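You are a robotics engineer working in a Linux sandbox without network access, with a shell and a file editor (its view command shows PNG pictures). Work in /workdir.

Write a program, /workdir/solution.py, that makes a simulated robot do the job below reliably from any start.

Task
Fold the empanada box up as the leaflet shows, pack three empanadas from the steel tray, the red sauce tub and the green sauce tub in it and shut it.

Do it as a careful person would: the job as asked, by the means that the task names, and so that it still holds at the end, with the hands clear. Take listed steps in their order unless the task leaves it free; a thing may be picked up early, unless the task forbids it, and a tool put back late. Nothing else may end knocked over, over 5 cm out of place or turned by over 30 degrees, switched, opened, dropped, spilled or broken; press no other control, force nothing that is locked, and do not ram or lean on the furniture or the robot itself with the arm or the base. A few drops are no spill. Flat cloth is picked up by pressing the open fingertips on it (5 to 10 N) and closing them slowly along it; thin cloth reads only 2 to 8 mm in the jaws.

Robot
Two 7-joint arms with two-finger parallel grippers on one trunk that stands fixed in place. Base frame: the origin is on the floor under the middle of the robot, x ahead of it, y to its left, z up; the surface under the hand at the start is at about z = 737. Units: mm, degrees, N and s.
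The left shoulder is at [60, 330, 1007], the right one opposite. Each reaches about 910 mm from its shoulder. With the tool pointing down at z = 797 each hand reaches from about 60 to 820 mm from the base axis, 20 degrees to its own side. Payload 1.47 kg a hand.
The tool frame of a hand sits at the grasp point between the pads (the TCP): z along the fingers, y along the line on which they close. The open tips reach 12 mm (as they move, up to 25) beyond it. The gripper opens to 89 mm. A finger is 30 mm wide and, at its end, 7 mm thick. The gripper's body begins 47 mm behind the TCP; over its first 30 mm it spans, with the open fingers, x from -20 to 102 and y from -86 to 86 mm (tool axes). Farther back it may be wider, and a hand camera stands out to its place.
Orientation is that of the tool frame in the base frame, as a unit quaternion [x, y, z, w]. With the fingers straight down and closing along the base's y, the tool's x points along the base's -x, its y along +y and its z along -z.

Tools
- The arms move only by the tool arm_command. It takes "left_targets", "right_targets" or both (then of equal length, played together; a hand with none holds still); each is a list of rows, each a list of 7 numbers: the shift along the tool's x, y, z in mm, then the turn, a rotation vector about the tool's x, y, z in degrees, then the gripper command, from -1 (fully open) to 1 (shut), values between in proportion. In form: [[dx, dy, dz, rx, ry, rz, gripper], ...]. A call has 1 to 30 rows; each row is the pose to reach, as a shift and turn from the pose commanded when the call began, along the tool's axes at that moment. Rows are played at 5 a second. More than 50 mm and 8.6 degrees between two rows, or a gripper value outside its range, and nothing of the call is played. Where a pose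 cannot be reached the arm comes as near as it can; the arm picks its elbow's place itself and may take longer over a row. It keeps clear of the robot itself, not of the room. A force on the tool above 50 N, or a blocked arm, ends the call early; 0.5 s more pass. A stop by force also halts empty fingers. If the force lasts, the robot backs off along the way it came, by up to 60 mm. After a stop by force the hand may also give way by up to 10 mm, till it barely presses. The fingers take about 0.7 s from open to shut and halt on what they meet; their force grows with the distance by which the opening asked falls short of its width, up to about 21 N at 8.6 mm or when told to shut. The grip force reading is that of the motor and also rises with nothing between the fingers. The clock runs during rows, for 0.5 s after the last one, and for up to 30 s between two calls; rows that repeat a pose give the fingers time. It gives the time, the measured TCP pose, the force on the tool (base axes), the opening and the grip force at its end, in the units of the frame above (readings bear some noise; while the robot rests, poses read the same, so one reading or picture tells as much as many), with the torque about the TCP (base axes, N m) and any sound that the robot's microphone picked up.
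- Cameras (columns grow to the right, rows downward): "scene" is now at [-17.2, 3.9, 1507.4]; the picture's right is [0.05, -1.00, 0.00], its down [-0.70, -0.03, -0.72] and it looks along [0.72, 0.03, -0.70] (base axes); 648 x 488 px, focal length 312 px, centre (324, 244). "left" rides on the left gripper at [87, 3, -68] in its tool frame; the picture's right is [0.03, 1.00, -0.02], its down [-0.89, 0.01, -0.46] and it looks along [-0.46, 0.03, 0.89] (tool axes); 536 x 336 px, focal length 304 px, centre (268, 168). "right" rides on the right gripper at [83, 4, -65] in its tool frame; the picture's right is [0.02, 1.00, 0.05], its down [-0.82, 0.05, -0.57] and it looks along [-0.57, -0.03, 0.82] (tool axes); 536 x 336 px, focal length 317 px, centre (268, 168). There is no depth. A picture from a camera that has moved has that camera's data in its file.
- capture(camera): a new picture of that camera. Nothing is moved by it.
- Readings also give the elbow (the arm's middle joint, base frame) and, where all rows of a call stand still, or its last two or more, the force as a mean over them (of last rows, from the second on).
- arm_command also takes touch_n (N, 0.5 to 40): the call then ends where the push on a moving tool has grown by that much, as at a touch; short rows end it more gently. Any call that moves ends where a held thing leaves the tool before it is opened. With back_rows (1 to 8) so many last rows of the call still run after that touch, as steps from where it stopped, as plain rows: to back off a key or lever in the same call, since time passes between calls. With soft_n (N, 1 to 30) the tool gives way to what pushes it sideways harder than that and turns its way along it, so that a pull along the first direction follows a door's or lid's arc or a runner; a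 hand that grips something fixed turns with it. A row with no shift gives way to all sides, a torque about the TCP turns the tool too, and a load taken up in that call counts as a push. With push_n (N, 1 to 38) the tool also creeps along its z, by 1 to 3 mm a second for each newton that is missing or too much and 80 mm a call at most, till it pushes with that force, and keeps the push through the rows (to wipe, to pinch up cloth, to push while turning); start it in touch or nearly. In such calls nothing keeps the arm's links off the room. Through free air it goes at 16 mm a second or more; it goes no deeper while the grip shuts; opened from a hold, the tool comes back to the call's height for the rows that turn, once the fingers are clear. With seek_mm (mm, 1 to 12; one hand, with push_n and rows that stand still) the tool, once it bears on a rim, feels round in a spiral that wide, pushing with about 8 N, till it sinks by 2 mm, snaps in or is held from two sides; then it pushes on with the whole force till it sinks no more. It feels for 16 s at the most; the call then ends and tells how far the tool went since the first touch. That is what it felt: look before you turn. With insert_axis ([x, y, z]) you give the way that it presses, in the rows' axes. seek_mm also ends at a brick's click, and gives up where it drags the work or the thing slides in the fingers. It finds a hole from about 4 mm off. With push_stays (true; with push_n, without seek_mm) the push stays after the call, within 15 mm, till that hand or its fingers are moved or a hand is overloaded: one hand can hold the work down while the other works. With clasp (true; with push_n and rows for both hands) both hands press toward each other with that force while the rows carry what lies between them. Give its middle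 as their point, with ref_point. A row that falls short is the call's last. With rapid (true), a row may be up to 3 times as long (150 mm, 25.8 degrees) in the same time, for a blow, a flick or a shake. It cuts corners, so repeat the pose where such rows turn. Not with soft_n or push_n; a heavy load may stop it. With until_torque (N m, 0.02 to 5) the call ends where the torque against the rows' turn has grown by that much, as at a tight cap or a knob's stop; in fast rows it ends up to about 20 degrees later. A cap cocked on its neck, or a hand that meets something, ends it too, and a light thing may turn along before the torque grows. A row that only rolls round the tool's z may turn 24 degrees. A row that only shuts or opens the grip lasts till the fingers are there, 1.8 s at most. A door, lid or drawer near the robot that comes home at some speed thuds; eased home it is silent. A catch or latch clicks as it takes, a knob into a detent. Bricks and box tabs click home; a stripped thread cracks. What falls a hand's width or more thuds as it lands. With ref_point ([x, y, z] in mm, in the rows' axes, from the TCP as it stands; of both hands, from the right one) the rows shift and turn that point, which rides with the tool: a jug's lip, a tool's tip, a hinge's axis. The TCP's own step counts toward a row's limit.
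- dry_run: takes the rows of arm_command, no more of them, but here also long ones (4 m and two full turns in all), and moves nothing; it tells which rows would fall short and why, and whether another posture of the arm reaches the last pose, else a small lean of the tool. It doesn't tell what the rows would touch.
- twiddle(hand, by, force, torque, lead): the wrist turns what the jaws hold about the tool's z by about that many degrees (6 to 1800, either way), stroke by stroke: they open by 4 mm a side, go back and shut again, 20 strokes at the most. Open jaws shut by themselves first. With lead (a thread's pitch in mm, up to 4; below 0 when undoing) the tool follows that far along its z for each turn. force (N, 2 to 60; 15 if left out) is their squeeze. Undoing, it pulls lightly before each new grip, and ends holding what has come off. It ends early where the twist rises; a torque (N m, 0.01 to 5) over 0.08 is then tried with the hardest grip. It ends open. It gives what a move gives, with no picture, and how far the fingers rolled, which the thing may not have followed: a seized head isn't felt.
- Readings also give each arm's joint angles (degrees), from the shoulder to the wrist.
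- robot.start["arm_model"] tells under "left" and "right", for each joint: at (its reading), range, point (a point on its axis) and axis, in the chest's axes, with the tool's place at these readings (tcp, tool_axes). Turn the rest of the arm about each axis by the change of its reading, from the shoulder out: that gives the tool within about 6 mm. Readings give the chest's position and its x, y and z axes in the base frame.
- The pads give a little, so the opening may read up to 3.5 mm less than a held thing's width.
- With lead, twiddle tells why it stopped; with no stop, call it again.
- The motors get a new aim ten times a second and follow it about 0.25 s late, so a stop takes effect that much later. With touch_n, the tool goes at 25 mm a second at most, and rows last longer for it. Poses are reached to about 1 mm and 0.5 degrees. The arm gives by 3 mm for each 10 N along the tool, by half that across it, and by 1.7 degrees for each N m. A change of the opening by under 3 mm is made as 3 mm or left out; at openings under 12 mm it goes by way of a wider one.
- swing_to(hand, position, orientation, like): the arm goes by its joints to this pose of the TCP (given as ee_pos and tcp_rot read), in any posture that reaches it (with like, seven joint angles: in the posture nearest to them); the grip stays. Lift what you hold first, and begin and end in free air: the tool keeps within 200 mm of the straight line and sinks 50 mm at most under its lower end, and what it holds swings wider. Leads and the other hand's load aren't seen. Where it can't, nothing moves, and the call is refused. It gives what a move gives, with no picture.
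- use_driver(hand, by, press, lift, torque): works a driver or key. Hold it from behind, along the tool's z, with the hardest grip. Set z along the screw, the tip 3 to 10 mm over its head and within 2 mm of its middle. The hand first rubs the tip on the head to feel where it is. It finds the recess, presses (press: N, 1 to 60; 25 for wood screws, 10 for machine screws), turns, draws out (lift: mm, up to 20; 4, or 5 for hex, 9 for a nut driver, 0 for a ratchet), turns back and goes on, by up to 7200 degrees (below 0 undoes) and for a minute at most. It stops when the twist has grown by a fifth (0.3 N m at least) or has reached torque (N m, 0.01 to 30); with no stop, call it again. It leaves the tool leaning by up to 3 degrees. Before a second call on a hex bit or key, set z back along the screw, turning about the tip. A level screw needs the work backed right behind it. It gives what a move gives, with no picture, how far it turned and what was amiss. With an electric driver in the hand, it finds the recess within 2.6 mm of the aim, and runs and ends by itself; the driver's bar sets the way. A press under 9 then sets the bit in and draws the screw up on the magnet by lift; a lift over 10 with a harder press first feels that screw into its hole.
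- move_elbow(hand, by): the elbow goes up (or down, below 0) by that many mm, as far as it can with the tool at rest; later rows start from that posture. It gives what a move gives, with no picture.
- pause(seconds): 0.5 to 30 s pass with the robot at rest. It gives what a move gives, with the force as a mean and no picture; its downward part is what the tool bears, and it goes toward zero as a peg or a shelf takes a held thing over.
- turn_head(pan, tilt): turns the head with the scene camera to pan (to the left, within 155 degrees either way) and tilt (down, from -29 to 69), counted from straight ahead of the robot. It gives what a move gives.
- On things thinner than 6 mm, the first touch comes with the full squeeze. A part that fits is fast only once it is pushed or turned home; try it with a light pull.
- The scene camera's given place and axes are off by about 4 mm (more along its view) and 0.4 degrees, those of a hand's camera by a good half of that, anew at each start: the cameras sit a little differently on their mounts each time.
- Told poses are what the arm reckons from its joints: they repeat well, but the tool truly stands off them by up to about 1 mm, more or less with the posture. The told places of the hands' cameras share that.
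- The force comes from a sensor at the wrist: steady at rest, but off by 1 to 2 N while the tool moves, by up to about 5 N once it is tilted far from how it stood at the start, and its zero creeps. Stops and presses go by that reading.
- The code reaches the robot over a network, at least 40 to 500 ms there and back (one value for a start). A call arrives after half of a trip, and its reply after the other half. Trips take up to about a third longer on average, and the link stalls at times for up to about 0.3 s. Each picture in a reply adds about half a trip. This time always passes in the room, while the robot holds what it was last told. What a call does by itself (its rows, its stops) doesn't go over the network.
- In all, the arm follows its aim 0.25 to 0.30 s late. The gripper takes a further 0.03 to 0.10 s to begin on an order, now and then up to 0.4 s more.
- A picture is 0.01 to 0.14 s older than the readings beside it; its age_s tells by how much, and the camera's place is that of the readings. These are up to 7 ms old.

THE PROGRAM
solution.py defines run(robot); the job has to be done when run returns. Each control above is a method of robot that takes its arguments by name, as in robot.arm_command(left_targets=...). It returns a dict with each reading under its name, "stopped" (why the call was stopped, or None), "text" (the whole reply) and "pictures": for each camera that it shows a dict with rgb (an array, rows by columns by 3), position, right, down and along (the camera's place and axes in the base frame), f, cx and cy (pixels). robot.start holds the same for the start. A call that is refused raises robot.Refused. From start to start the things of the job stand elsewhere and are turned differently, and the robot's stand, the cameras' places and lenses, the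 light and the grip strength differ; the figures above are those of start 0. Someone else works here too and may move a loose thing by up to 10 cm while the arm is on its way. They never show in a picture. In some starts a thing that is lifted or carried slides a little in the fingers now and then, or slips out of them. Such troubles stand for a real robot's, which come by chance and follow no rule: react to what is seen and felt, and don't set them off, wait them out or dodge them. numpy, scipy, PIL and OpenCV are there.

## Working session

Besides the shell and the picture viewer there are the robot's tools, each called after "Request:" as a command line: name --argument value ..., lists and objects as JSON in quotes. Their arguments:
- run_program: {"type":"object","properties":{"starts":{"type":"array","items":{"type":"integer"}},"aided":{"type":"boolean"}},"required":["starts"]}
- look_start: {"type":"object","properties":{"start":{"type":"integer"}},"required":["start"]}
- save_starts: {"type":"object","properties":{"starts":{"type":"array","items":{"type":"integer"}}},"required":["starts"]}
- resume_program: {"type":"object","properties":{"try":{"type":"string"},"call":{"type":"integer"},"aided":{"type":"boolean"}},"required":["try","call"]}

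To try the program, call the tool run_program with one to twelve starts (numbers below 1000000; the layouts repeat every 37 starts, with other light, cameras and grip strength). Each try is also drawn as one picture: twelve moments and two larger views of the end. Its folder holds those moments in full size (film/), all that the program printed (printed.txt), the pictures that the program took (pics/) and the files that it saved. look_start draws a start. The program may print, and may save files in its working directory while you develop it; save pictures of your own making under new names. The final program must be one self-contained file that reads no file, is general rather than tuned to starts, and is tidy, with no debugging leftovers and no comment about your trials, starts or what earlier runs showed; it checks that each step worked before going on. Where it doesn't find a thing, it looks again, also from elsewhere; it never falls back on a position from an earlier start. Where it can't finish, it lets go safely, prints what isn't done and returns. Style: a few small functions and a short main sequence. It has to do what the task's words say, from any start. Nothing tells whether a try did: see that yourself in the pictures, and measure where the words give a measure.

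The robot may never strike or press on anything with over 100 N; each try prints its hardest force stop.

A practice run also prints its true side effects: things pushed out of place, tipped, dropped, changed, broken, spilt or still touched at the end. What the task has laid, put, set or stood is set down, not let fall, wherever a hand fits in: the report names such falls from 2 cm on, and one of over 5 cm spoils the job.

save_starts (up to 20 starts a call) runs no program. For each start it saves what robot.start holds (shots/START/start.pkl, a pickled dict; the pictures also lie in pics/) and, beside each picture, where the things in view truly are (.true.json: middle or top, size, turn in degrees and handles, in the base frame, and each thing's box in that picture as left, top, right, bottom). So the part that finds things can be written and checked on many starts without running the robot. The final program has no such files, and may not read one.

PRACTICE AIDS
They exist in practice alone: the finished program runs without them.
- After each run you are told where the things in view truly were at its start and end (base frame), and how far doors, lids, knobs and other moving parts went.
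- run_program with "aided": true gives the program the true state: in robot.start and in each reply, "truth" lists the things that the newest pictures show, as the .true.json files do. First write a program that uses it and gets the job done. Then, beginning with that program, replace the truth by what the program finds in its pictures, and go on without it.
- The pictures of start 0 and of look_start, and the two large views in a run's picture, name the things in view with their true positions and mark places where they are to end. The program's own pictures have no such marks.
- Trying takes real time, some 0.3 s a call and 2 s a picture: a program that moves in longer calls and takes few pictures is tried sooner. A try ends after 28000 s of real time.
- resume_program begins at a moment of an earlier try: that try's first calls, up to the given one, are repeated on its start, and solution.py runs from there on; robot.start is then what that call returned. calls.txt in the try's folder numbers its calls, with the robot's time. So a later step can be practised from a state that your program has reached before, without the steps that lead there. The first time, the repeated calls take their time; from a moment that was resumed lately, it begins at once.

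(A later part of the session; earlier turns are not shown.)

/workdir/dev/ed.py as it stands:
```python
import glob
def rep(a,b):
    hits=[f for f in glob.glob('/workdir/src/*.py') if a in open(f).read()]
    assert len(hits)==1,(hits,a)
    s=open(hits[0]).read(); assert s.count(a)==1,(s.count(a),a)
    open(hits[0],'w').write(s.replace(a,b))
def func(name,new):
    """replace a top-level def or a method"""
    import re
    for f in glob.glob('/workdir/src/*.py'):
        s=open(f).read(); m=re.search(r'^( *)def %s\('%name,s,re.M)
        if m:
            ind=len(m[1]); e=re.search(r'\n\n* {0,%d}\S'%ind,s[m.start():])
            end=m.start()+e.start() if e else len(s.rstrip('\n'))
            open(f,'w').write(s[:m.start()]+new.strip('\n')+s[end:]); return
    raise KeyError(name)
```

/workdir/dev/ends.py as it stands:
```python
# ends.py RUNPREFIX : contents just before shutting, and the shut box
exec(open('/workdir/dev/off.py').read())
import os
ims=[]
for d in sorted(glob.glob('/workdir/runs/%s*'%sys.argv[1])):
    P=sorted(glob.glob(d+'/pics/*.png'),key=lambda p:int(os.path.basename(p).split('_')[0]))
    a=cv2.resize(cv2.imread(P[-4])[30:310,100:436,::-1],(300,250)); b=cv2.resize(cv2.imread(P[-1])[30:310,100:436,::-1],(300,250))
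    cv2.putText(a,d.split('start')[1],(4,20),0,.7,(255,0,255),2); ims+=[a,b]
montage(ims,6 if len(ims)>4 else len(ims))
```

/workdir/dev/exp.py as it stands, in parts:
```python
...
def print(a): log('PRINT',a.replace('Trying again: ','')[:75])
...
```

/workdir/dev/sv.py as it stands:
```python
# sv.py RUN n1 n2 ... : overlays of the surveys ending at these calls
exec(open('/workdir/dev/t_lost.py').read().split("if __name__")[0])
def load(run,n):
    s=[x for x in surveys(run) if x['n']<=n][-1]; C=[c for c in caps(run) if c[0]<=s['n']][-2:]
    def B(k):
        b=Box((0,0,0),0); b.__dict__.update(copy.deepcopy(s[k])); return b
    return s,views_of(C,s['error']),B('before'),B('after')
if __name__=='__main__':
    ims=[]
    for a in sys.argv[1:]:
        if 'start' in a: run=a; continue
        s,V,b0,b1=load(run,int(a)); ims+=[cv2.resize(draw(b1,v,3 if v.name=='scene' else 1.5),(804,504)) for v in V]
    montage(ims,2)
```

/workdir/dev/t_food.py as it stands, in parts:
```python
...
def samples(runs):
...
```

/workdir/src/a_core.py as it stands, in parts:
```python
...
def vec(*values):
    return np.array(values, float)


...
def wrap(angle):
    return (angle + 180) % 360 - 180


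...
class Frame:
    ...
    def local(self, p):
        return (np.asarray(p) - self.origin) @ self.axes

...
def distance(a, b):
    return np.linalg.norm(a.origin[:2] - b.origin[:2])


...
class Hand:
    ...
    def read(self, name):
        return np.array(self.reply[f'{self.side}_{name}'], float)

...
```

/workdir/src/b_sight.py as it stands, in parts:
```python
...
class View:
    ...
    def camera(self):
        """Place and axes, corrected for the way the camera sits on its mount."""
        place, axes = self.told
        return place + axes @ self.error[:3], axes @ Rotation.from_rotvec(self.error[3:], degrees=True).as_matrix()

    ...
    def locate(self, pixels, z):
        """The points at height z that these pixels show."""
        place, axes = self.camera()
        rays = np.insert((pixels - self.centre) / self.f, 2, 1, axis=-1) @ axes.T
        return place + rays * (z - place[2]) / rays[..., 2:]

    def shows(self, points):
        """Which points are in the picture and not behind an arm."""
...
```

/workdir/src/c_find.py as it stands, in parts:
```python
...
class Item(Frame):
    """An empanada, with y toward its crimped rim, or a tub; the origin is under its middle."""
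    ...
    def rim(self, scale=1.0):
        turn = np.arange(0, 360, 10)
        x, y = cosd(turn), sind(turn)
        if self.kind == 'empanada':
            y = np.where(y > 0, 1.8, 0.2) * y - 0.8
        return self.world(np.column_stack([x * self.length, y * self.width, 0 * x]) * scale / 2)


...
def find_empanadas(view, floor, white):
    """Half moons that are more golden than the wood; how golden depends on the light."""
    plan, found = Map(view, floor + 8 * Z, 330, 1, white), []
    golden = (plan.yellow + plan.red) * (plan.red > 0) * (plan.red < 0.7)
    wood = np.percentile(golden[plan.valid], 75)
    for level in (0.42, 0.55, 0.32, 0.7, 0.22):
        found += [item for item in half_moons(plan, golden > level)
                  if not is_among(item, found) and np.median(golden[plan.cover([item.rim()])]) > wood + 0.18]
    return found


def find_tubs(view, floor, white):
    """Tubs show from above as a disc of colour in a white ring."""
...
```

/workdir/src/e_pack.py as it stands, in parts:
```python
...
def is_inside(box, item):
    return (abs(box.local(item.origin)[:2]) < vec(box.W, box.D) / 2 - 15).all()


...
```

Request:
run_program --starts '[129,111,412,342,161,421,163,376,164,166,297,226]' --aided true

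```text
start 129: the program ran to its end; ended at 1156 s after 494 calls; force stops 0; side effects: none; picture: runs/115_start129/film.png
truly, at the start (base frame, mm): empanada box middle [418.0, 229.0, 744.0], turned -23.0 degrees; empanada middle [593.0, -36.0, 763.0], turned -142.0 degrees; empanada box inside top [419.0, 230.0, 745.0], turned -23.0 degrees; empanada middle [593.0, -184.0, 763.0], turned -176.0 degrees; empanada middle [594.0, -112.0, 763.0], turned 11.0 degrees; sauce tub middle [657.0, -226.0, 763.0], turned -58.0 degrees; sauce tub middle [586.0, -262.0, 763.0], turned -158.0 degrees; empanada box front wall middle [369.0, 115.0, 744.0], turned to -0.0 degrees (shut 90.0, open 0.0); empanada box right side middle [538.0, 177.0, 744.0], turned to 0.0 degrees (shut 90.0, open 0.0); empanada box wall top middle [356.0, 86.0, 744.0], turned to -0.0 degrees (shut 90.0, open 0.0); empanada box left side middle [299.0, 281.0, 744.0], turned to 0.0 degrees (shut 90.0, open 0.0); empanada box right front ear middle [490.0, 67.0, 744.0], turned to -0.0 degrees (shut 90.0, open 0.0); empanada box back wall middle [467.0, 343.0, 744.0], turned to -0.0 degrees (shut 90.0, open 0.0); steel tray middle [602.0, -135.0, 749.0], turned 11.0 degrees; empanada box inner wall middle [344.0, 57.0, 744.0], turned to -0.0 degrees (shut 90.0, open 0.0); empanada box left front ear middle [251.0, 170.0, 744.0], turned to -0.0 degrees (shut 90.0, open 0.0)
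truly, at the end (base frame, mm): empanada box middle [415.0, 128.0, 744.0], turned 3.0 degrees; empanada box inside top [415.0, 129.0, 745.0], turned 3.0 degrees; empanada middle [359.0, 100.0, 761.0], turned -87.0 degrees; empanada middle [411.0, 181.0, 761.0], turned -177.0 degrees
truly, parts that move: empanada box front wall turns from 90 (shut) to 0 (open) degrees: -0 at the start, -10.6 to 90.4 on the way, 89.5 at the end; empanada box right side turns from 90 (shut) to 0 (open) degrees: 0 at the start, 0 to 143.8 on the way, 90.1 at the end; empanada box wall top turns from 90 (shut) to 0 (open) degrees: -0 at the start, -3.2 to 92.3 on the way, 87.9 at the end; empanada box left side turns from 90 (shut) to 0 (open) degrees: 0 at the start, 0 to 153.6 on the way, 89.9 at the end; empanada box right front ear turns from 90 (shut) to 0 (open) degrees: -0 at the start, -3.3 to 147.3 on the way, 89.6 at the end; empanada box back wall turns from 90 (shut) to 0 (open) degrees: -0 at the start, -3.9 to 90.4 on the way, 88 at the end; empanada box inner wall turns from 90 (shut) to 0 (open) degrees: -0 at the start, -2.6 to 100.8 on the way, 91.4 at the end; empanada box left front ear turns from 90 (shut) to 0 (open) degrees: -0 at the start, -42.4 to 147.8 on the way, 89.6 at the end

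start 111: the program ran to its end; ended at 950 s after 483 calls; force stops 0; side effects: none; picture: runs/115_start111/film.png
truly, at the start (base frame, mm): empanada box middle [548.0, 227.0, 738.0], turned -10.0 degrees; empanada middle [579.0, -161.0, 755.0], turned -111.0 degrees; empanada box inside top [548.0, 228.0, 739.0], turned -10.0 degrees; empanada middle [715.0, -198.0, 755.0], turned -110.0 degrees; empanada middle [636.0, -212.0, 755.0], turned -120.0 degrees; sauce tub middle [495.0, -203.0, 755.0], turned -88.0 degrees; sauce tub middle [521.0, -99.0, 755.0], turned -156.0 degrees; empanada box left front ear middle [396.0, 128.0, 738.0], turned to -0.0 degrees (shut 90.0, open 0.0); empanada box front wall middle [527.0, 104.0, 738.0], turned to -0.0 degrees (shut 90.0, open 0.0); empanada box left side middle [416.0, 249.0, 738.0], turned to 0.0 degrees (shut 90.0, open 0.0); empanada box wall top middle [522.0, 74.0, 738.0], turned to -0.0 degrees (shut 90.0, open 0.0); empanada box inner wall middle [516.0, 45.0, 738.0], turned to -0.0 degrees (shut 90.0, open 0.0); empanada box left back ear middle [437.0, 370.0, 738.0], turned to 0.0 degrees (shut 90.0, open 0.0); empanada box right front ear middle [658.0, 83.0, 738.0], turned to -0.0 degrees (shut 90.0, open 0.0); empanada box back wall middle [569.0, 349.0, 738.0], turned to -0.0 degrees (shut 90.0, open 0.0); empanada box right side middle [679.0, 204.0, 738.0], turned to 0.0 degrees (shut 90.0, open 0.0)
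truly, at the end (base frame, mm): empanada box middle [469.0, 86.0, 738.0], turned 11.0 degrees; empanada middle [531.0, 76.0, 753.0], turned 99.0 degrees; empanada box inside top [469.0, 87.0, 739.0], turned 11.0 degrees; sauce tub middle [468.0, 86.0, 753.0], turned -55.0 degrees
truly, parts that move: empanada box left front ear turns from 90 (shut) to 0 (open) degrees: -0 at the start, -27.7 to 147.5 on the way, 89.6 at the end; empanada box front wall turns from 90 (shut) to 0 (open) degrees: -0 at the start, -10.2 to 90.5 on the way, 89.5 at the end; empanada box left side turns from 90 (shut) to 0 (open) degrees: 0 at the start, 0 to 150 on the way, 89.9 at the end; empanada box wall top turns from 90 (shut) to 0 (open) degrees: -0 at the start, -3.4 to 97.1 on the way, 87.3 at the end; empanada box inner wall turns from 90 (shut) to 0 (open) degrees: -0 at the start, -2.7 to 104.9 on the way, 91.9 at the end; empanada box left back ear turns from 90 (shut) to 0 (open) degrees: 0 at the start, -27.7 to 151.2 on the way, 89.5 at the end; empanada box right front ear turns from 90 (shut) to 0 (open) degrees: -0 at the start, -3.9 to 148.1 on the way, 89.6 at the end; empanada box back wall turns from 90 (shut) to 0 (open) degrees: -0 at the start, -4.2 to 90.4 on the way, 87.9 at the end

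start 412: the program ran to its end; ended at 1064 s after 487 calls; force stops 0; side effects: none; picture: runs/115_start412/film.png
truly, at the start (base frame, mm): empanada box middle [426.0, 419.0, 734.0], turned -11.0 degrees; empanada middle [517.0, -15.0, 753.0], turned -134.0 degrees; empanada box inside top [426.0, 420.0, 735.0], turned -11.0 degrees; empanada middle [467.0, 32.0, 753.0], turned -128.0 degrees; empanada middle [568.0, -61.0, 753.0], turned -127.0 degrees; sauce tub middle [419.0, 91.0, 753.0], turned 116.0 degrees; sauce tub middle [383.0, 29.0, 753.0], turned -111.0 degrees; steel tray middle [494.0, 5.0, 739.0], turned -130.0 degrees; empanada box back wall middle [448.0, 529.0, 734.0], turned to -0.0 degrees (shut 90.0, open 0.0); empanada box right side middle [563.0, 391.0, 734.0], turned to 0.0 degrees (shut 90.0, open 0.0); empanada box right back ear middle [585.0, 501.0, 734.0], turned to 0.0 degrees (shut 90.0, open 0.0); empanada box front wall middle [403.0, 308.0, 734.0], turned to -0.0 degrees (shut 90.0, open 0.0); empanada box wall top middle [398.0, 282.0, 734.0], turned to -0.0 degrees (shut 90.0, open 0.0); empanada box right front ear middle [540.0, 276.0, 734.0], turned to -0.0 degrees (shut 90.0, open 0.0); empanada box left side middle [288.0, 447.0, 734.0], turned to 0.0 degrees (shut 90.0, open 0.0); empanada box lid middle [470.0, 636.0, 734.0], turned to 0.0 degrees (shut 90.0, open 0.0)
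truly, at the end (base frame, mm): empanada box middle [370.0, 298.0, 734.0], turned 6.0 degrees; empanada box inside top [370.0, 299.0, 735.0], turned 6.0 degrees; sauce tub middle [355.0, 293.0, 751.0], turned -178.0 degrees; sauce tub middle [391.0, 255.0, 751.0], turned -30.0 degrees; empanada box right back ear middle [450.0, 393.0, 758.0], turned to 89.5 degrees (shut 90.0, open 0.0); empanada box lid middle [370.0, 304.0, 782.0], turned to 93.1 degrees (shut 90.0, open 0.0); empanada box right lid wing middle [482.0, 312.0, 762.0], turned to 89.5 degrees (shut 90.0, open 0.0); empanada box right side middle [485.0, 310.0, 758.0], turned to 90.3 degrees (shut 90.0, open 0.0)
truly, parts that move: empanada box back wall turns from 90 (shut) to 0 (open) degrees: -0 at the start, -1 to 90.5 on the way, 87.6 at the end; empanada box right side turns from 90 (shut) to 0 (open) degrees: 0 at the start, 0 to 144.1 on the way, 90.3 at the end; empanada box right back ear turns from 90 (shut) to 0 (open) degrees: 0 at the start, -3.3 to 155.3 on the way, 89.5 at the end; empanada box front wall turns from 90 (shut) to 0 (open) degrees: -0 at the start, -11 to 90.6 on the way, 89.4 at the end; empanada box wall top turns from 90 (shut) to 0 (open) degrees: -0 at the start, -4.8 to 102.2 on the way, 87 at the end; empanada box right front ear turns from 90 (shut) to 0 (open) degrees: -0 at the start, -3.9 to 147 on the way, 89.6 at the end; empanada box left side turns from 90 (shut) to 0 (open) degrees: 0 at the start, 0 to 148.9 on the way, 89.8 at the end; empanada box lid turns from 90 (shut) to 0 (open) degrees: 0 at the start, -1.5 to 93.1 on the way, 93.1 at the end

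start 342: the program ran to its end; ended at 1208 s after 520 calls; force stops 0; side effects: none; picture: runs/115_start342/film.png
truly, at the start (base frame, mm): empanada box middle [463.0, 118.0, 749.0], turned 13.0 degrees; empanada middle [510.0, -246.0, 767.0], turned -75.0 degrees; empanada box inside top [463.0, 119.0, 750.0], turned 13.0 degrees; empanada middle [360.0, -240.0, 767.0], turned 115.0 degrees; empanada middle [439.0, -236.0, 767.0], turned -89.0 degrees; sauce tub middle [556.0, -195.0, 768.0], turned -93.0 degrees; sauce tub middle [587.0, -260.0, 768.0], turned -104.0 degrees; steel tray middle [468.0, -244.0, 754.0], turned 93.0 degrees; empanada box left side middle [331.0, 87.0, 749.0], turned to 0.0 degrees (shut 90.0, open 0.0); empanada box left front ear middle [361.0, -40.0, 749.0], turned to -0.0 degrees (shut 90.0, open 0.0); empanada box front wall middle [493.0, -10.0, 749.0], turned to -0.0 degrees (shut 90.0, open 0.0); empanada box inner wall middle [507.0, -70.0, 749.0], turned to -0.0 degrees (shut 90.0, open 0.0); empanada box wall top middle [500.0, -40.0, 749.0], turned to -0.0 degrees (shut 90.0, open 0.0); empanada box left back ear middle [302.0, 213.0, 749.0], turned to 0.0 degrees (shut 90.0, open 0.0); empanada box back wall middle [434.0, 245.0, 749.0], turned to -0.0 degrees (shut 90.0, open 0.0); empanada box right side middle [595.0, 148.0, 749.0], turned to 0.0 degrees (shut 90.0, open 0.0)
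truly, at the end (base frame, mm): empanada box middle [376.0, 73.0, 749.0], turned -2.0 degrees; empanada box inside top [376.0, 74.0, 750.0], turned -2.0 degrees
truly, parts that move: empanada box left side turns from 90 (shut) to 0 (open) degrees: 0 at the start, 0 to 150.1 on the way, 89.9 at the end; empanada box left front ear turns from 90 (shut) to 0 (open) degrees: -0 at the start, -27.7 to 149.6 on the way, 89.6 at the end; empanada box front wall turns from 90 (shut) to 0 (open) degrees: -0 at the start, -9.1 to 90.4 on the way, 89.5 at the end; empanada box inner wall turns from 90 (shut) to 0 (open) degrees: -0 at the start, -2.5 to 102.2 on the way, 92.4 at the end; empanada box wall top turns from 90 (shut) to 0 (open) degrees: -0 at the start, -3.1 to 89.4 on the way, 86.9 at the end; empanada box left back ear turns from 90 (shut) to 0 (open) degrees: 0 at the start, -27.7 to 152 on the way, 89.5 at the end; empanada box back wall turns from 90 (shut) to 0 (open) degrees: -0 at the start, -4.8 to 90.4 on the way, 87.9 at the end; empanada box right side turns from 90 (shut) to 0 (open) degrees: 0 at the start, 0 to 144.1 on the way, 89.9 at the end

start 161: the program ran to its end; ended at 1025 s after 473 calls; force stops 0; side effects: none; picture: runs/115_start161/film.png
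truly, at the start (base frame, mm): empanada box middle [588.0, 263.0, 733.0], turned 13.0 degrees; empanada middle [600.0, -169.0, 750.0], turned 43.0 degrees; empanada box inside top [588.0, 265.0, 734.0], turned 13.0 degrees; empanada middle [516.0, -65.0, 750.0], turned 44.0 degrees; empanada middle [567.0, -107.0, 750.0], turned 43.0 degrees; sauce tub middle [671.0, -198.0, 752.0], turned 99.0 degrees; sauce tub middle [607.0, -253.0, 752.0], turned 167.0 degrees; empanada box left side middle [454.0, 231.0, 733.0], turned to 0.0 degrees (shut 90.0, open 0.0); steel tray middle [578.0, -139.0, 738.0], turned 41.0 degrees; empanada box left front ear middle [484.0, 107.0, 733.0], turned to -0.0 degrees (shut 90.0, open 0.0); empanada box left back ear middle [425.0, 353.0, 733.0], turned to 0.0 degrees (shut 90.0, open 0.0); empanada box front wall middle [617.0, 141.0, 733.0], turned to -0.0 degrees (shut 90.0, open 0.0); empanada box wall top middle [623.0, 114.0, 733.0], turned to -0.0 degrees (shut 90.0, open 0.0); empanada box back wall middle [559.0, 386.0, 733.0], turned to -0.0 degrees (shut 90.0, open 0.0); empanada box inner wall middle [630.0, 87.0, 733.0], turned to -0.0 degrees (shut 90.0, open 0.0); empanada box left lid wing middle [404.0, 478.0, 733.0], turned to 0.0 degrees (shut 90.0, open 0.0)
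truly, at the end (base frame, mm): empanada box middle [493.0, 176.0, 733.0], turned 10.0 degrees; empanada box inside top [492.0, 177.0, 734.0], turned 10.0 degrees
truly, parts that move: empanada box left side turns from 90 (shut) to 0 (open) degrees: 0 at the start, 0 to 150.9 on the way, 90.1 at the end; empanada box left front ear turns from 90 (shut) to 0 (open) degrees: -0 at the start, -31.3 to 147.3 on the way, 89.6 at the end; empanada box left back ear turns from 90 (shut) to 0 (open) degrees: 0 at the start, -31 to 150.1 on the way, 89.5 at the end; empanada box front wall turns from 90 (shut) to 0 (open) degrees: -0 at the start, -10.9 to 90.5 on the way, 89.5 at the end; empanada box wall top turns from 90 (shut) to 0 (open) degrees: -0 at the start, -4.4 to 97.4 on the way, 86.9 at the end; empanada box back wall turns from 90 (shut) to 0 (open) degrees: -0 at the start, -1.2 to 90.5 on the way, 87.7 at the end; empanada box inner wall turns from 90 (shut) to 0 (open) degrees: -0 at the start, -3.7 to 105.7 on the way, 92.2 at the end; empanada box left lid wing turns from 90 (shut) to 0 (open) degrees: 0 at the start, 0 to 148.7 on the way, 88.1 at the end

start 421: the program ran to its end; ended at 1059 s after 495 calls; force stops 0; side effects: none; picture: runs/115_start421/film.png
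truly, at the start (base frame, mm): empanada box middle [463.0, 44.0, 744.0], turned 20.0 degrees; empanada middle [504.0, -318.0, 761.0], turned -108.0 degrees; empanada box inside top [463.0, 45.0, 745.0], turned 20.0 degrees; empanada middle [561.0, -390.0, 761.0], turned -125.0 degrees; empanada middle [439.0, -283.0, 761.0], turned -121.0 degrees; sauce tub middle [373.0, -239.0, 761.0], turned -168.0 degrees; sauce tub middle [352.0, -328.0, 761.0], turned 146.0 degrees; empanada box front wall middle [504.0, -66.0, 744.0], turned to -0.0 degrees (shut 90.0, open 0.0); empanada box wall top middle [514.0, -92.0, 744.0], turned to -0.0 degrees (shut 90.0, open 0.0); empanada box inner wall middle [523.0, -117.0, 744.0], turned to -0.0 degrees (shut 90.0, open 0.0); empanada box left side middle [332.0, -5.0, 744.0], turned to 0.0 degrees (shut 90.0, open 0.0); empanada box left front ear middle [375.0, -118.0, 744.0], turned to -0.0 degrees (shut 90.0, open 0.0); empanada box right side middle [595.0, 93.0, 744.0], turned to 0.0 degrees (shut 90.0, open 0.0); empanada box back wall middle [422.0, 154.0, 744.0], turned to -0.0 degrees (shut 90.0, open 0.0); empanada box right front ear middle [637.0, -21.0, 744.0], turned to -0.0 degrees (shut 90.0, open 0.0); steel tray middle [470.0, -324.0, 749.0], turned -117.0 degrees
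truly, at the end (base frame, mm): empanada box middle [426.0, 76.0, 744.0], turned -8.0 degrees; empanada box inside top [426.0, 77.0, 745.0], turned -8.0 degrees; steel tray middle [470.0, -324.0, 749.0], turned -117.0 degrees
truly, parts that move: empanada box front wall turns from 90 (shut) to 0 (open) degrees: -0 at the start, -10.4 to 90.5 on the way, 89.5 at the end; empanada box wall top turns from 90 (shut) to 0 (open) degrees: -0 at the start, -4.6 to 98.7 on the way, 86.3 at the end; empanada box inner wall turns from 90 (shut) to 0 (open) degrees: -0 at the start, -3.9 to 106.2 on the way, 92.8 at the end; empanada box left side turns from 90 (shut) to 0 (open) degrees: 0 at the start, 0 to 149.8 on the way, 89.9 at the end; empanada box left front ear turns from 90 (shut) to 0 (open) degrees: -0 at the start, -27.7 to 148 on the way, 89.6 at the end; empanada box right side turns from 90 (shut) to 0 (open) degrees: 0 at the start, 0 to 144.2 on the way, 90 at the end; empanada box back wall turns from 90 (shut) to 0 (open) degrees: -0 at the start, -1 to 90.5 on the way, 87.6 at the end; empanada box right front ear turns from 90 (shut) to 0 (open) degrees: -0 at the start, -4.8 to 146.8 on the way, 89.6 at the end

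start 163: the program ran to its end; ended at 1587 s after 969 calls; force stops 0; side effects: none; picture: runs/115_start163/film.png
truly, at the start (base frame, mm): empanada box middle [534.0, 117.0, 733.0], turned 15.0 degrees; empanada middle [500.0, -245.0, 751.0], turned 92.0 degrees; empanada box inside top [533.0, 118.0, 734.0], turned 15.0 degrees; empanada middle [428.0, -256.0, 751.0], turned 82.0 degrees; empanada middle [356.0, -230.0, 751.0], turned 77.0 degrees; sauce tub middle [571.0, -262.0, 752.0], turned -70.0 degrees; sauce tub middle [571.0, -205.0, 752.0], turned -94.0 degrees; empanada box left side middle [417.0, 85.0, 733.0], turned to 0.0 degrees (shut 90.0, open 0.0); empanada box left front ear middle [450.0, -35.0, 733.0], turned to -0.0 degrees (shut 90.0, open 0.0); empanada box left back ear middle [385.0, 205.0, 733.0], turned to 0.0 degrees (shut 90.0, open 0.0); empanada box front wall middle [566.0, -3.0, 733.0], turned to -0.0 degrees (shut 90.0, open 0.0); steel tray middle [471.0, -249.0, 738.0], turned 88.0 degrees; empanada box back wall middle [501.0, 237.0, 733.0], turned to -0.0 degrees (shut 90.0, open 0.0); empanada box wall top middle [573.0, -29.0, 733.0], turned to -0.0 degrees (shut 90.0, open 0.0); empanada box inner wall middle [580.0, -55.0, 733.0], turned to -0.0 degrees (shut 90.0, open 0.0); empanada box right side middle [651.0, 148.0, 733.0], turned to 0.0 degrees (shut 90.0, open 0.0)
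truly, at the end (base frame, mm): empanada box middle [420.0, 77.0, 733.0], turned -10.0 degrees; empanada middle [470.0, 43.0, 749.0], turned 78.0 degrees; empanada box inside top [420.0, 78.0, 734.0], turned -10.0 degrees; empanada middle [427.0, -260.0, 751.0], turned 81.0 degrees; empanada middle [358.0, -229.0, 751.0], turned 76.0 degrees; sauce tub middle [573.0, -272.0, 752.0], turned -72.0 degrees; sauce tub middle [575.0, -215.0, 752.0], turned -96.0 degrees; empanada box lid flap middle [451.0, 263.0, 962.0], turned to 56.0 degrees (shut 90.0, open 0.0); empanada box left lid wing middle [354.0, 243.0, 864.0], turned to 90.4 degrees (shut 90.0, open 0.0); empanada box lid middle [448.0, 244.0, 855.0], turned to 32.6 degrees (shut 90.0, open 0.0)
truly, parts that move: empanada box left side turns from 90 (shut) to 0 (open) degrees: 0 at the start, 0 to 148.2 on the way, 89.7 at the end; empanada box left front ear turns from 90 (shut) to 0 (open) degrees: -0 at the start, -25.8 to 147 on the way, 89.6 at the end; empanada box left back ear turns from 90 (shut) to 0 (open) degrees: 0 at the start, -25.7 to 150.9 on the way, 89.2 at the end; empanada box front wall turns from 90 (shut) to 0 (open) degrees: -0 at the start, -9.1 to 90.6 on the way, 89.4 at the end; empanada box back wall turns from 90 (shut) to 0 (open) degrees: -0 at the start, -3.8 to 90.5 on the way, 38.2 at the end; empanada box wall top turns from 90 (shut) to 0 (open) degrees: -0 at the start, -4.4 to 98 on the way, 87.1 at the end; empanada box inner wall turns from 90 (shut) to 0 (open) degrees: -0 at the start, -3.8 to 103.5 on the way, 92 at the end; empanada box right side turns from 90 (shut) to 0 (open) degrees: 0 at the start, -0.2 to 142.7 on the way, 89.9 at the end

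start 376: the program ran to its end; ended at 1009 s after 518 calls; force stops 0; side effects: none; picture: runs/115_start376/film.png
truly, at the start (base frame, mm): empanada box middle [473.0, 263.0, 733.0], turned 13.0 degrees; empanada middle [487.0, -74.0, 751.0], turned 122.0 degrees; empanada box inside top [473.0, 264.0, 734.0], turned 13.0 degrees; empanada middle [357.0, -136.0, 751.0], turned 144.0 degrees; empanada middle [427.0, -103.0, 751.0], turned 119.0 degrees; sauce tub middle [519.0, 8.0, 751.0], turned 111.0 degrees; sauce tub middle [552.0, -45.0, 751.0], turned 115.0 degrees; empanada box front wall middle [500.0, 149.0, 733.0], turned to -0.0 degrees (shut 90.0, open 0.0); steel tray middle [452.0, -87.0, 738.0], turned 123.0 degrees; empanada box back wall middle [446.0, 377.0, 733.0], turned to -0.0 degrees (shut 90.0, open 0.0); empanada box left side middle [337.0, 231.0, 733.0], turned to 0.0 degrees (shut 90.0, open 0.0); empanada box wall top middle [507.0, 120.0, 733.0], turned to -0.0 degrees (shut 90.0, open 0.0); empanada box right side middle [610.0, 295.0, 733.0], turned to 0.0 degrees (shut 90.0, open 0.0); empanada box inner wall middle [514.0, 91.0, 733.0], turned to -0.0 degrees (shut 90.0, open 0.0); empanada box left front ear middle [364.0, 116.0, 733.0], turned to -0.0 degrees (shut 90.0, open 0.0); empanada box right front ear middle [637.0, 180.0, 733.0], turned to -0.0 degrees (shut 90.0, open 0.0)
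truly, at the end (base frame, mm): empanada box middle [379.0, 202.0, 733.0], turned 1.0 degrees; empanada box inside top [379.0, 204.0, 734.0], turned 1.0 degrees; empanada box back wall middle [378.0, 293.0, 760.0], turned to 87.9 degrees (shut 90.0, open 0.0)
truly, parts that move: empanada box front wall turns from 90 (shut) to 0 (open) degrees: -0 at the start, -9.7 to 90.5 on the way, 89.5 at the end; empanada box back wall turns from 90 (shut) to 0 (open) degrees: -0 at the start, -3.6 to 90.5 on the way, 87.9 at the end; empanada box left side turns from 90 (shut) to 0 (open) degrees: 0 at the start, 0 to 150.7 on the way, 90.1 at the end; empanada box wall top turns from 90 (shut) to 0 (open) degrees: -0 at the start, -3.7 to 96.7 on the way, 86.2 at the end; empanada box right side turns from 90 (shut) to 0 (open) degrees: 0 at the start, 0 to 144.3 on the way, 90.4 at the end; empanada box inner wall turns from 90 (shut) to 0 (open) degrees: -0 at the start, -3 to 104.5 on the way, 93 at the end; empanada box left front ear turns from 90 (shut) to 0 (open) degrees: -0 at the start, -30.2 to 146.9 on the way, 89.6 at the end; empanada box right front ear turns from 90 (shut) to 0 (open) degrees: -0 at the start, -4.5 to 148.4 on the way, 89.6 at the end

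start 164: the program ran to its end; ended at 1320 s after 633 calls; force stops 0; side effects: none; picture: runs/115_start164/film.png
truly, at the start (base frame, mm): empanada box middle [450.0, 147.0, 737.0], turned -20.0 degrees; empanada middle [567.0, -183.0, 754.0], turned -84.0 degrees; empanada box inside top [450.0, 148.0, 738.0], turned -20.0 degrees; empanada middle [495.0, -191.0, 754.0], turned -72.0 degrees; empanada middle [419.0, -200.0, 754.0], turned -89.0 degrees; sauce tub middle [350.0, -243.0, 755.0], turned 167.0 degrees; sauce tub middle [344.0, -169.0, 755.0], turned -134.0 degrees; empanada box front wall middle [407.0, 26.0, 737.0], turned to -0.0 degrees (shut 90.0, open 0.0); empanada box wall top middle [397.0, 0.0, 737.0], turned to -0.0 degrees (shut 90.0, open 0.0); steel tray middle [458.0, -187.0, 742.0], turned -83.0 degrees; empanada box right side middle [583.0, 99.0, 737.0], turned to 0.0 degrees (shut 90.0, open 0.0); empanada box left side middle [317.0, 195.0, 737.0], turned to 0.0 degrees (shut 90.0, open 0.0); empanada box back wall middle [493.0, 268.0, 737.0], turned to -0.0 degrees (shut 90.0, open 0.0); empanada box inner wall middle [388.0, -27.0, 737.0], turned to 0.0 degrees (shut 90.0, open 0.0); empanada box right front ear middle [539.0, -24.0, 737.0], turned to -0.0 degrees (shut 90.0, open 0.0); empanada box left front ear middle [273.0, 71.0, 737.0], turned to -0.0 degrees (shut 90.0, open 0.0)
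truly, at the end (base frame, mm): empanada box middle [379.0, 80.0, 737.0], turned -1.0 degrees; empanada box inside top [379.0, 81.0, 738.0], turned -1.0 degrees
truly, parts that move: empanada box front wall turns from 90 (shut) to 0 (open) degrees: -0 at the start, -10.5 to 90.5 on the way, 89.5 at the end; empanada box wall top turns from 90 (shut) to 0 (open) degrees: -0 at the start, -4.4 to 99.5 on the way, 86.4 at the end; empanada box right side turns from 90 (shut) to 0 (open) degrees: 0 at the start, -0.1 to 144 on the way, 90.1 at the end; empanada box left side turns from 90 (shut) to 0 (open) degrees: 0 at the start, 0 to 147.4 on the way, 90 at the end; empanada box back wall turns from 90 (shut) to 0 (open) degrees: -0 at the start, -4.2 to 90.5 on the way, 87.7 at the end; empanada box inner wall turns from 90 (shut) to 0 (open) degrees: 0 at the start, -3.7 to 105.7 on the way, 92.8 at the end; empanada box right front ear turns from 90 (shut) to 0 (open) degrees: -0 at the start, -3.4 to 147.6 on the way, 89.6 at the end; empanada box left front ear turns from 90 (shut) to 0 (open) degrees: -0 at the start, -23.2 to 147.3 on the way, 89.6 at the end

start 166: the program ran to its end; ended at 1063 s after 494 calls; force stops 0; side effects: none; picture: runs/115_start166/film.png
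truly, at the start (base frame, mm): empanada box middle [418.0, 229.0, 744.0], turned -23.0 degrees; empanada middle [593.0, -36.0, 763.0], turned -142.0 degrees; empanada box inside top [419.0, 230.0, 745.0], turned -23.0 degrees; empanada middle [593.0, -184.0, 763.0], turned -176.0 degrees; empanada middle [594.0, -112.0, 763.0], turned 11.0 degrees; sauce tub middle [657.0, -226.0, 763.0], turned -58.0 degrees; sauce tub middle [586.0, -262.0, 763.0], turned -158.0 degrees; empanada box front wall middle [369.0, 115.0, 744.0], turned to -0.0 degrees (shut 90.0, open 0.0); empanada box right side middle [538.0, 177.0, 744.0], turned to 0.0 degrees (shut 90.0, open 0.0); empanada box wall top middle [356.0, 86.0, 744.0], turned to -0.0 degrees (shut 90.0, open 0.0); empanada box right front ear middle [490.0, 67.0, 744.0], turned to -0.0 degrees (shut 90.0, open 0.0); empanada box inner wall middle [344.0, 57.0, 744.0], turned to -0.0 degrees (shut 90.0, open 0.0); steel tray middle [602.0, -135.0, 749.0], turned 11.0 degrees; empanada box left side middle [299.0, 281.0, 744.0], turned to 0.0 degrees (shut 90.0, open 0.0); empanada box left front ear middle [251.0, 170.0, 744.0], turned to -0.0 degrees (shut 90.0, open 0.0); empanada box back wall middle [467.0, 343.0, 744.0], turned to -0.0 degrees (shut 90.0, open 0.0)
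truly, at the end (base frame, mm): empanada box middle [410.0, 137.0, 744.0], turned 3.0 degrees; empanada box inside top [410.0, 139.0, 745.0], turned 3.0 degrees; empanada middle [407.0, 192.0, 761.0], turned -177.0 degrees
truly, parts that move: empanada box front wall turns from 90 (shut) to 0 (open) degrees: -0 at the start, -9.6 to 90.4 on the way, 89.6 at the end; empanada box right side turns from 90 (shut) to 0 (open) degrees: 0 at the start, 0 to 144.3 on the way, 89.8 at the end; empanada box wall top turns from 90 (shut) to 0 (open) degrees: -0 at the start, -2.9 to 87.7 on the way, 87 at the end; empanada box right front ear turns from 90 (shut) to 0 (open) degrees: -0 at the start, -4.4 to 145.8 on the way, 89.6 at the end; empanada box inner wall turns from 90 (shut) to 0 (open) degrees: -0 at the start, -2.3 to 99.6 on the way, 92.3 at the end; empanada box left side turns from 90 (shut) to 0 (open) degrees: 0 at the start, 0 to 151.8 on the way, 90.3 at the end; empanada box left front ear turns from 90 (shut) to 0 (open) degrees: -0 at the start, -34.8 to 148.1 on the way, 89.6 at the end; empanada box back wall turns from 90 (shut) to 0 (open) degrees: -0 at the start, -4.3 to 90.4 on the way, 88 at the end

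start 297: the program ran to its end; ended at 1024 s after 525 calls; force stops 0; side effects: none; picture: runs/115_start297/film.png
truly, at the start (base frame, mm): empanada box middle [519.0, 191.0, 740.0], turned -44.0 degrees; empanada middle [506.0, -228.0, 758.0], turned 58.0 degrees; empanada box inside top [520.0, 192.0, 741.0], turned -44.0 degrees; empanada middle [398.0, -142.0, 758.0], turned 60.0 degrees; empanada middle [438.0, -202.0, 758.0], turned 51.0 degrees; sauce tub middle [597.0, -226.0, 757.0], turned -89.0 degrees; sauce tub middle [534.0, -298.0, 757.0], turned 111.0 degrees; steel tray middle [475.0, -204.0, 745.0], turned 56.0 degrees; empanada box front wall middle [429.0, 99.0, 740.0], turned to -0.0 degrees (shut 90.0, open 0.0); empanada box wall top middle [408.0, 77.0, 740.0], turned to -0.0 degrees (shut 90.0, open 0.0); empanada box left front ear middle [335.0, 193.0, 740.0], turned to -0.0 degrees (shut 90.0, open 0.0); empanada box left side middle [424.0, 284.0, 740.0], turned to 0.0 degrees (shut 90.0, open 0.0); empanada box inner wall middle [386.0, 56.0, 740.0], turned to -0.0 degrees (shut 90.0, open 0.0); empanada box right front ear middle [525.0, 7.0, 740.0], turned to -0.0 degrees (shut 90.0, open 0.0); empanada box right side middle [614.0, 98.0, 740.0], turned to 0.0 degrees (shut 90.0, open 0.0); empanada box back wall middle [609.0, 283.0, 740.0], turned to -0.0 degrees (shut 90.0, open 0.0)
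truly, at the end (base frame, mm): empanada box middle [413.0, 98.0, 740.0], turned -9.0 degrees; empanada box inside top [413.0, 99.0, 741.0], turned -9.0 degrees; empanada middle [421.0, 159.0, 756.0], turned 166.0 degrees
truly, parts that move: empanada box front wall turns from 90 (shut) to 0 (open) degrees: -0 at the start, -8 to 90.5 on the way, 89.5 at the end; empanada box wall top turns from 90 (shut) to 0 (open) degrees: -0 at the start, -3.4 to 97.7 on the way, 86.9 at the end; empanada box left front ear turns from 90 (shut) to 0 (open) degrees: -0 at the start, -27.7 to 147.1 on the way, 89.6 at the end; empanada box left side turns from 90 (shut) to 0 (open) degrees: 0 at the start, 0 to 150.2 on the way, 89.9 at the end; empanada box inner wall turns from 90 (shut) to 0 (open) degrees: -0 at the start, -2.7 to 105.2 on the way, 92.3 at the end; empanada box right front ear turns from 90 (shut) to 0 (open) degrees: -0 at the start, -4.7 to 146.6 on the way, 89.6 at the end; empanada box right side turns from 90 (shut) to 0 (open) degrees: 0 at the start, 0 to 143.7 on the way, 89.9 at the end; empanada box back wall turns from 90 (shut) to 0 (open) degrees: -0 at the start, -4.5 to 90.4 on the way, 87.9 at the end

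start 226: the program ran to its end; ended at 980 s after 532 calls; force stops 0; side effects: none; picture: runs/115_start226/film.png
truly, at the start (base frame, mm): empanada box middle [496.0, 170.0, 746.0], turned -10.0 degrees; empanada middle [517.0, -135.0, 763.0], turned -102.0 degrees; empanada box inside top [496.0, 172.0, 747.0], turned -10.0 degrees; empanada middle [393.0, -104.0, 763.0], turned -98.0 degrees; empanada middle [455.0, -118.0, 763.0], turned 75.0 degrees; sauce tub middle [589.0, -95.0, 765.0], turned 5.0 degrees; sauce tub middle [559.0, -194.0, 765.0], turned -63.0 degrees; steel tray middle [483.0, -124.0, 750.0], turned 79.0 degrees; empanada box left side middle [373.0, 192.0, 746.0], turned to 0.0 degrees (shut 90.0, open 0.0); empanada box front wall middle [475.0, 45.0, 746.0], turned to -0.0 degrees (shut 90.0, open 0.0); empanada box left front ear middle [352.0, 66.0, 746.0], turned to -0.0 degrees (shut 90.0, open 0.0); empanada box wall top middle [470.0, 18.0, 746.0], turned to -0.0 degrees (shut 90.0, open 0.0); empanada box back wall middle [518.0, 296.0, 746.0], turned to -0.0 degrees (shut 90.0, open 0.0); empanada box inner wall middle [465.0, -9.0, 746.0], turned to -0.0 degrees (shut 90.0, open 0.0); empanada box left back ear middle [395.0, 316.0, 746.0], turned to 0.0 degrees (shut 90.0, open 0.0); empanada box right side middle [620.0, 149.0, 746.0], turned to 0.0 degrees (shut 90.0, open 0.0)
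truly, at the end (base frame, mm): empanada box middle [423.0, 132.0, 746.0], turned -7.0 degrees; empanada box inside top [423.0, 133.0, 747.0], turned -7.0 degrees
truly, parts that move: empanada box left side turns from 90 (shut) to 0 (open) degrees: 0 at the start, 0 to 148.3 on the way, 89.8 at the end; empanada box front wall turns from 90 (shut) to 0 (open) degrees: -0 at the start, -10.9 to 90.5 on the way, 89.5 at the end; empanada box left front ear turns from 90 (shut) to 0 (open) degrees: -0 at the start, -25.9 to 147.9 on the way, 89.6 at the end; empanada box wall top turns from 90 (shut) to 0 (open) degrees: -0 at the start, -4.7 to 92.9 on the way, 86.8 at the end; empanada box back wall turns from 90 (shut) to 0 (open) degrees: -0 at the start, -4.1 to 90.5 on the way, 87.7 at the end; empanada box inner wall turns from 90 (shut) to 0 (open) degrees: -0 at the start, -4 to 102.5 on the way, 92.3 at the end; empanada box left back ear turns from 90 (shut) to 0 (open) degrees: 0 at the start, -25.8 to 149.8 on the way, 89.5 at the end; empanada box right side turns from 90 (shut) to 0 (open) degrees: 0 at the start, 0 to 144.1 on the way, 90.1 at the end
```

```bash
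cd /workdir && for d in runs/115_*; do echo "== ${d#*start}"; grep -E "PRINT|LOST|SHORT|FAIL|SOUND|TILT" $d/log.txt | cut -c1-110 | uniq -c | head -7; done; python3 dev/ends.py 115
```

```text
== 111
== 129
== 161
== 163
      1 #292 SHORT right look_closely>food_under>hover>travel aim [ 321. -246.  853.] off [26. 27. 28.] 2.0 J [-146.  
      1 PRINT the empanada is no longer where it was seen.
      1 PRINT no empanada was found.
      1 PRINT the empanada is no longer where it was seen.
      1 PRINT no empanada was found.
      1 #408 SHORT right look_closely>food_under>hover>travel aim [ 317. -250.  853.] off [-7. -8. 96.] 1.0 J [-114.  
      1 PRINT the empanada is no longer where it was seen.
== 164
      1 240 #107 survey q0.95 at(386,346,-4) err(0.5,0.1,0.0) TILT1 nfe=-17/-9 nbe=-17/-9
      1 #211 SHORT right carry>hold_front>hold>travel aim [421.  28. 851.] off [-2. -5. -1.] 19.0 J [ 87.  63. -82. 10
      1 PRINT the right hand could not go on: it fell short.
      1 PRINT the right hand could not go on: stopped in row 10 (right hand): the held th
      4 PRINT a finger did not get down beside the empanada.
      1 #549 SHORT right look_closely>food_under>hover>travel aim [ 300. -258.  858.] off [30. 16. 34.] 1.0 J [-148.  
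      1 #573 SHORT right look_closely>food_under>hover>travel aim [ 294. -195.  858.] off [29. -1. 32.] 2.0 J [-132.  
== 166
== 226
      2 PRINT the empanada is no longer where it was seen.
      1 PRINT a finger did not get down beside the empanada.
== 297
      1 PRINT the red tub was not between the fingers.
== 342
      1 #300 SHORT right look_closely>food_under>hover>travel aim [ 309. -257.  876.] off [10.  1. 16.] 0.0 J [-145.  
      1 PRINT a finger did not get down beside the empanada.
== 376
      1 PRINT a finger did not get down beside the empanada.
== 412
== 421
      1 PRINT the empanada has moved.
      1 #411 SHORT right look_closely>food_under>hover>travel aim [ 325. -256.  874.] off [ 21. -17.  26.] 3.0 J [-102
      1 #435 SHORT right look_closely>food_under>hover>travel aim [ 301. -331.  874.] off [37. -1. 37.] 1.0 J [-116.  
```

View /workdir/pics/a.png

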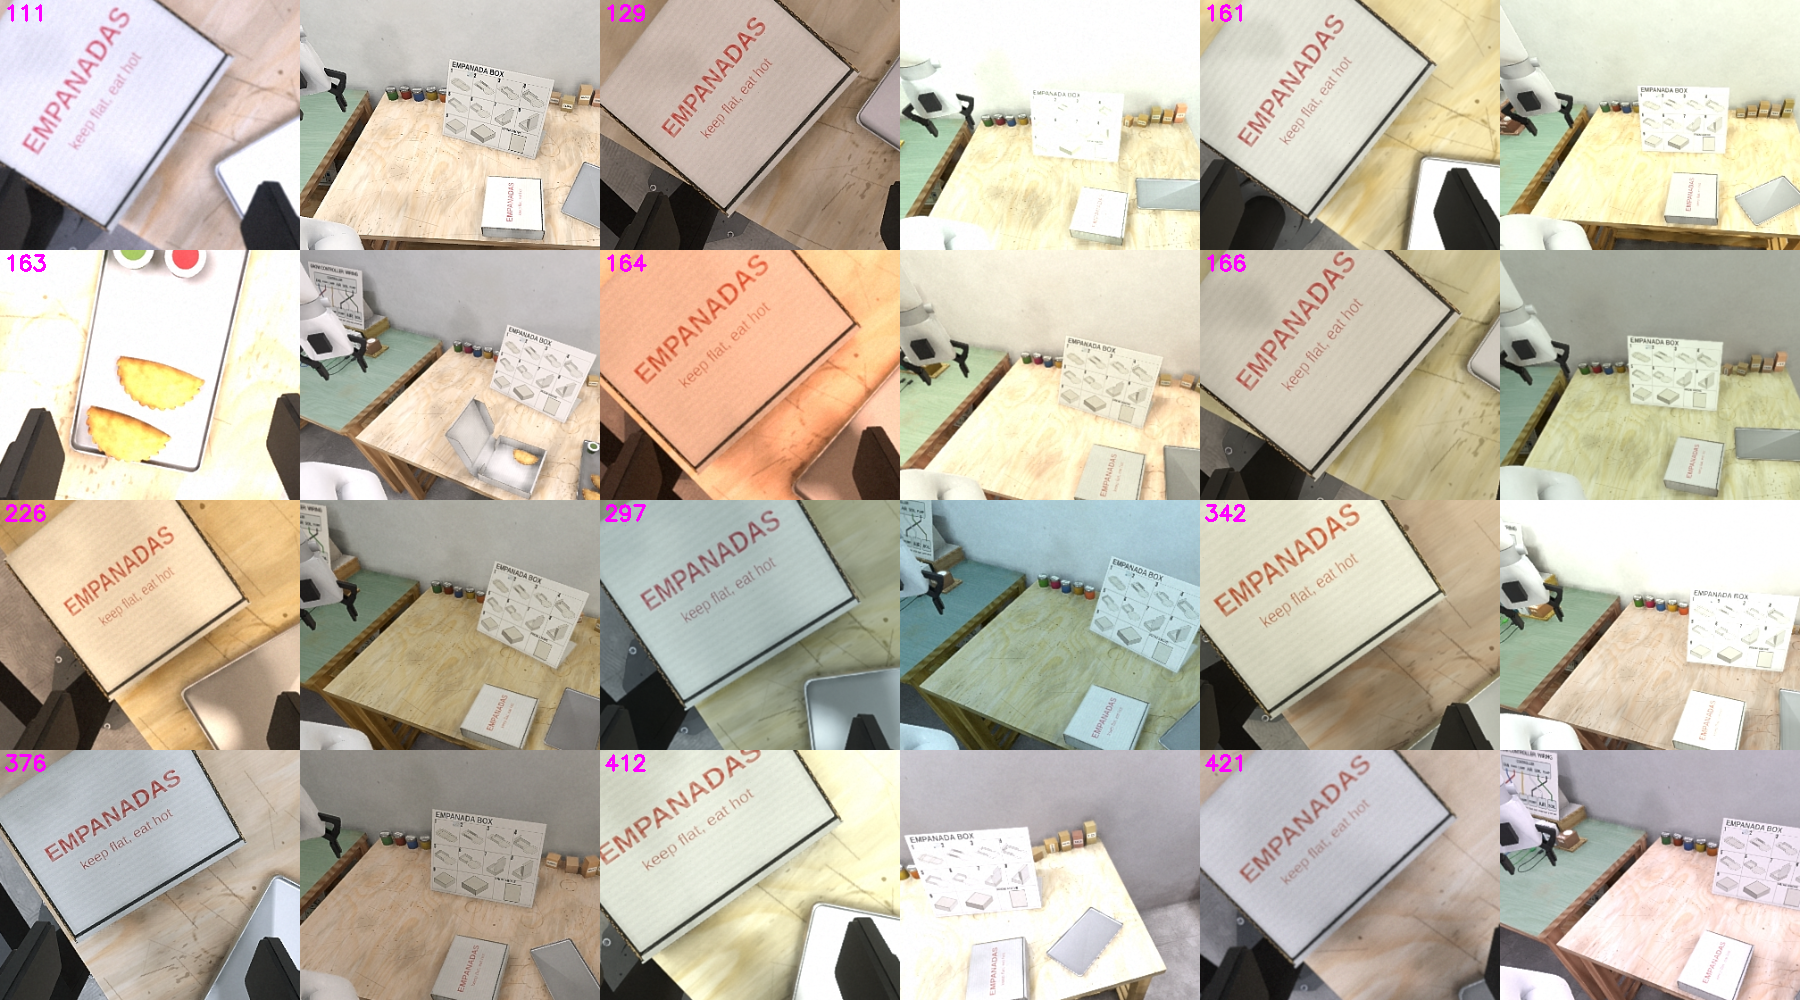

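```bash
cd /workdir && cat > dev/t_food2.py <<'E'
exec(open('/workdir/dev/t_food.py').read())
def job(run):
    o={'empanada':[],'tub':[]}; false=[]
    for k,(run,n,v,box,white,T) in enumerate(samples([run])):
        if k>45 or v.camera()[0][2]<box.origin[2]+150: continue
        floor=v.locate(v.centre,box.origin[2]+3)
        for kind,found in (('empanada',find_empanadas(v,floor,white)),('tub',list(find_tubs(v,floor,white)))):
            TT=[t for t in T if kind in t['name'] and 'box' not in t['name']]
            for t in TT:
                c=vec(*t['centre']); it=Item('tub',c-8*Z,t['yaw'],*t['size'][:2]); l=box.local(c); eye=box.local(v.camera()[0])
                if not v.shows(it.rim()+(22*Z if kind=='tub' else 0)).all() or l[2]>30 or is_inside(box,it)!=(abs(eye[1])<box.D/2): continue
                m=[f for f in found if distance(f,it)<12]
                o[kind].append([n,*m[0].local(c)[:2],m[0].length-t['size'][0],m[0].width-t['size'][1],wrap(m[0].yaw-t['yaw'])*(kind=='empanada')] if m else [n]+[np.nan]*5)
            false+=[(n,kind[0]) for f in found if all(np.linalg.norm(f.origin[:2]-t['centre'][:2])>40 for t in TT)]
    s=run[9:]
    for kind,a in o.items():
        a=np.array(a).reshape(-1,6); miss=np.isnan(a[:,1]); s+=' | %s %d miss%s'%(kind[0],len(a),a[miss,0].astype(int).tolist()[:6])+('+%d'%(miss.sum()-6) if miss.sum()>6 else '')
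        if (~miss).any(): s+=' w%.1f max%s'%(np.median(a[~miss,4]),abs(a[~miss][:,[1,2,4,5] if kind[0]=='e' else [1,2,4]]).max(0).round().astype(int))
    return s+(' FALSE%s'%false[:3] if false else '')
if __name__=='__main__':
    from multiprocessing import Pool
    cv2.setNumThreads(0)
    with Pool(2) as P: print('\n'.join(P.map(job,[d.split('/')[-1] for g in sys.argv[1:] for d in sorted(glob.glob('/workdir/runs/'+g))],1)))
E
export OMP_NUM_THREADS=1 OPENBLAS_NUM_THREADS=1; python3 - <<'E'
exec(open('dev/ed.py').read())
rep("(plan.red > 0) * (plan.red < 0.7)","(plan.red > -0.06) * (plan.red < 0.7)")
E
time python3 dev/t_food2.py '115*'
```

```text
111 | e 34 miss[] w-0.3 max[2 2 2 1] | t 13 miss[] w-3.3 max[2 1 4]
129 | e 36 miss[] w1.1 max[4 4 6 3] | t 21 miss[] w0.2 max[1 1 1]
161 | e 35 miss[] w-0.4 max[1 1 2 1] | t 22 miss[] w-1.5 max[1 1 2]
163 | e 58 miss[344, 347, 347, 374, 398, 401]+1 w1.2 max[6 3 7 7] | t 35 miss[] w-2.8 max[3 3 5]
164 | e 61 miss[] w0.1 max[4 1 2 1] | t 34 miss[] w-1.2 max[1 1 2]
166 | e 35 miss[] w0.8 max[2 1 4 1] | t 19 miss[] w-0.4 max[1 1 1]
226 | e 53 miss[279, 300] w-0.8 max[4 4 6 4] | t 28 miss[] w-1.1 max[3 1 2]
297 | e 41 miss[] w-1.2 max[2 1 2 1] | t 19 miss[] w-2.6 max[1 1 3]
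342 | e 39 miss[] w0.7 max[2 2 3 1] | t 10 miss[] w-0.6 max[1 2 1]
376 | e 41 miss[] w-0.1 max[ 1  5 10  2] | t 20 miss[] w-0.9 max[1 1 2]
412 | e 36 miss[] w0.7 max[2 3 8 1] | t 19 miss[] w-1.4 max[1 2 2]
421 | e 38 miss[] w-0.6 max[2 3 2 1] | t 21 miss[] w-2.6 max[1 1 3]
real	0m23.220s
user	0m39.243s
sys	0m4.329s
```

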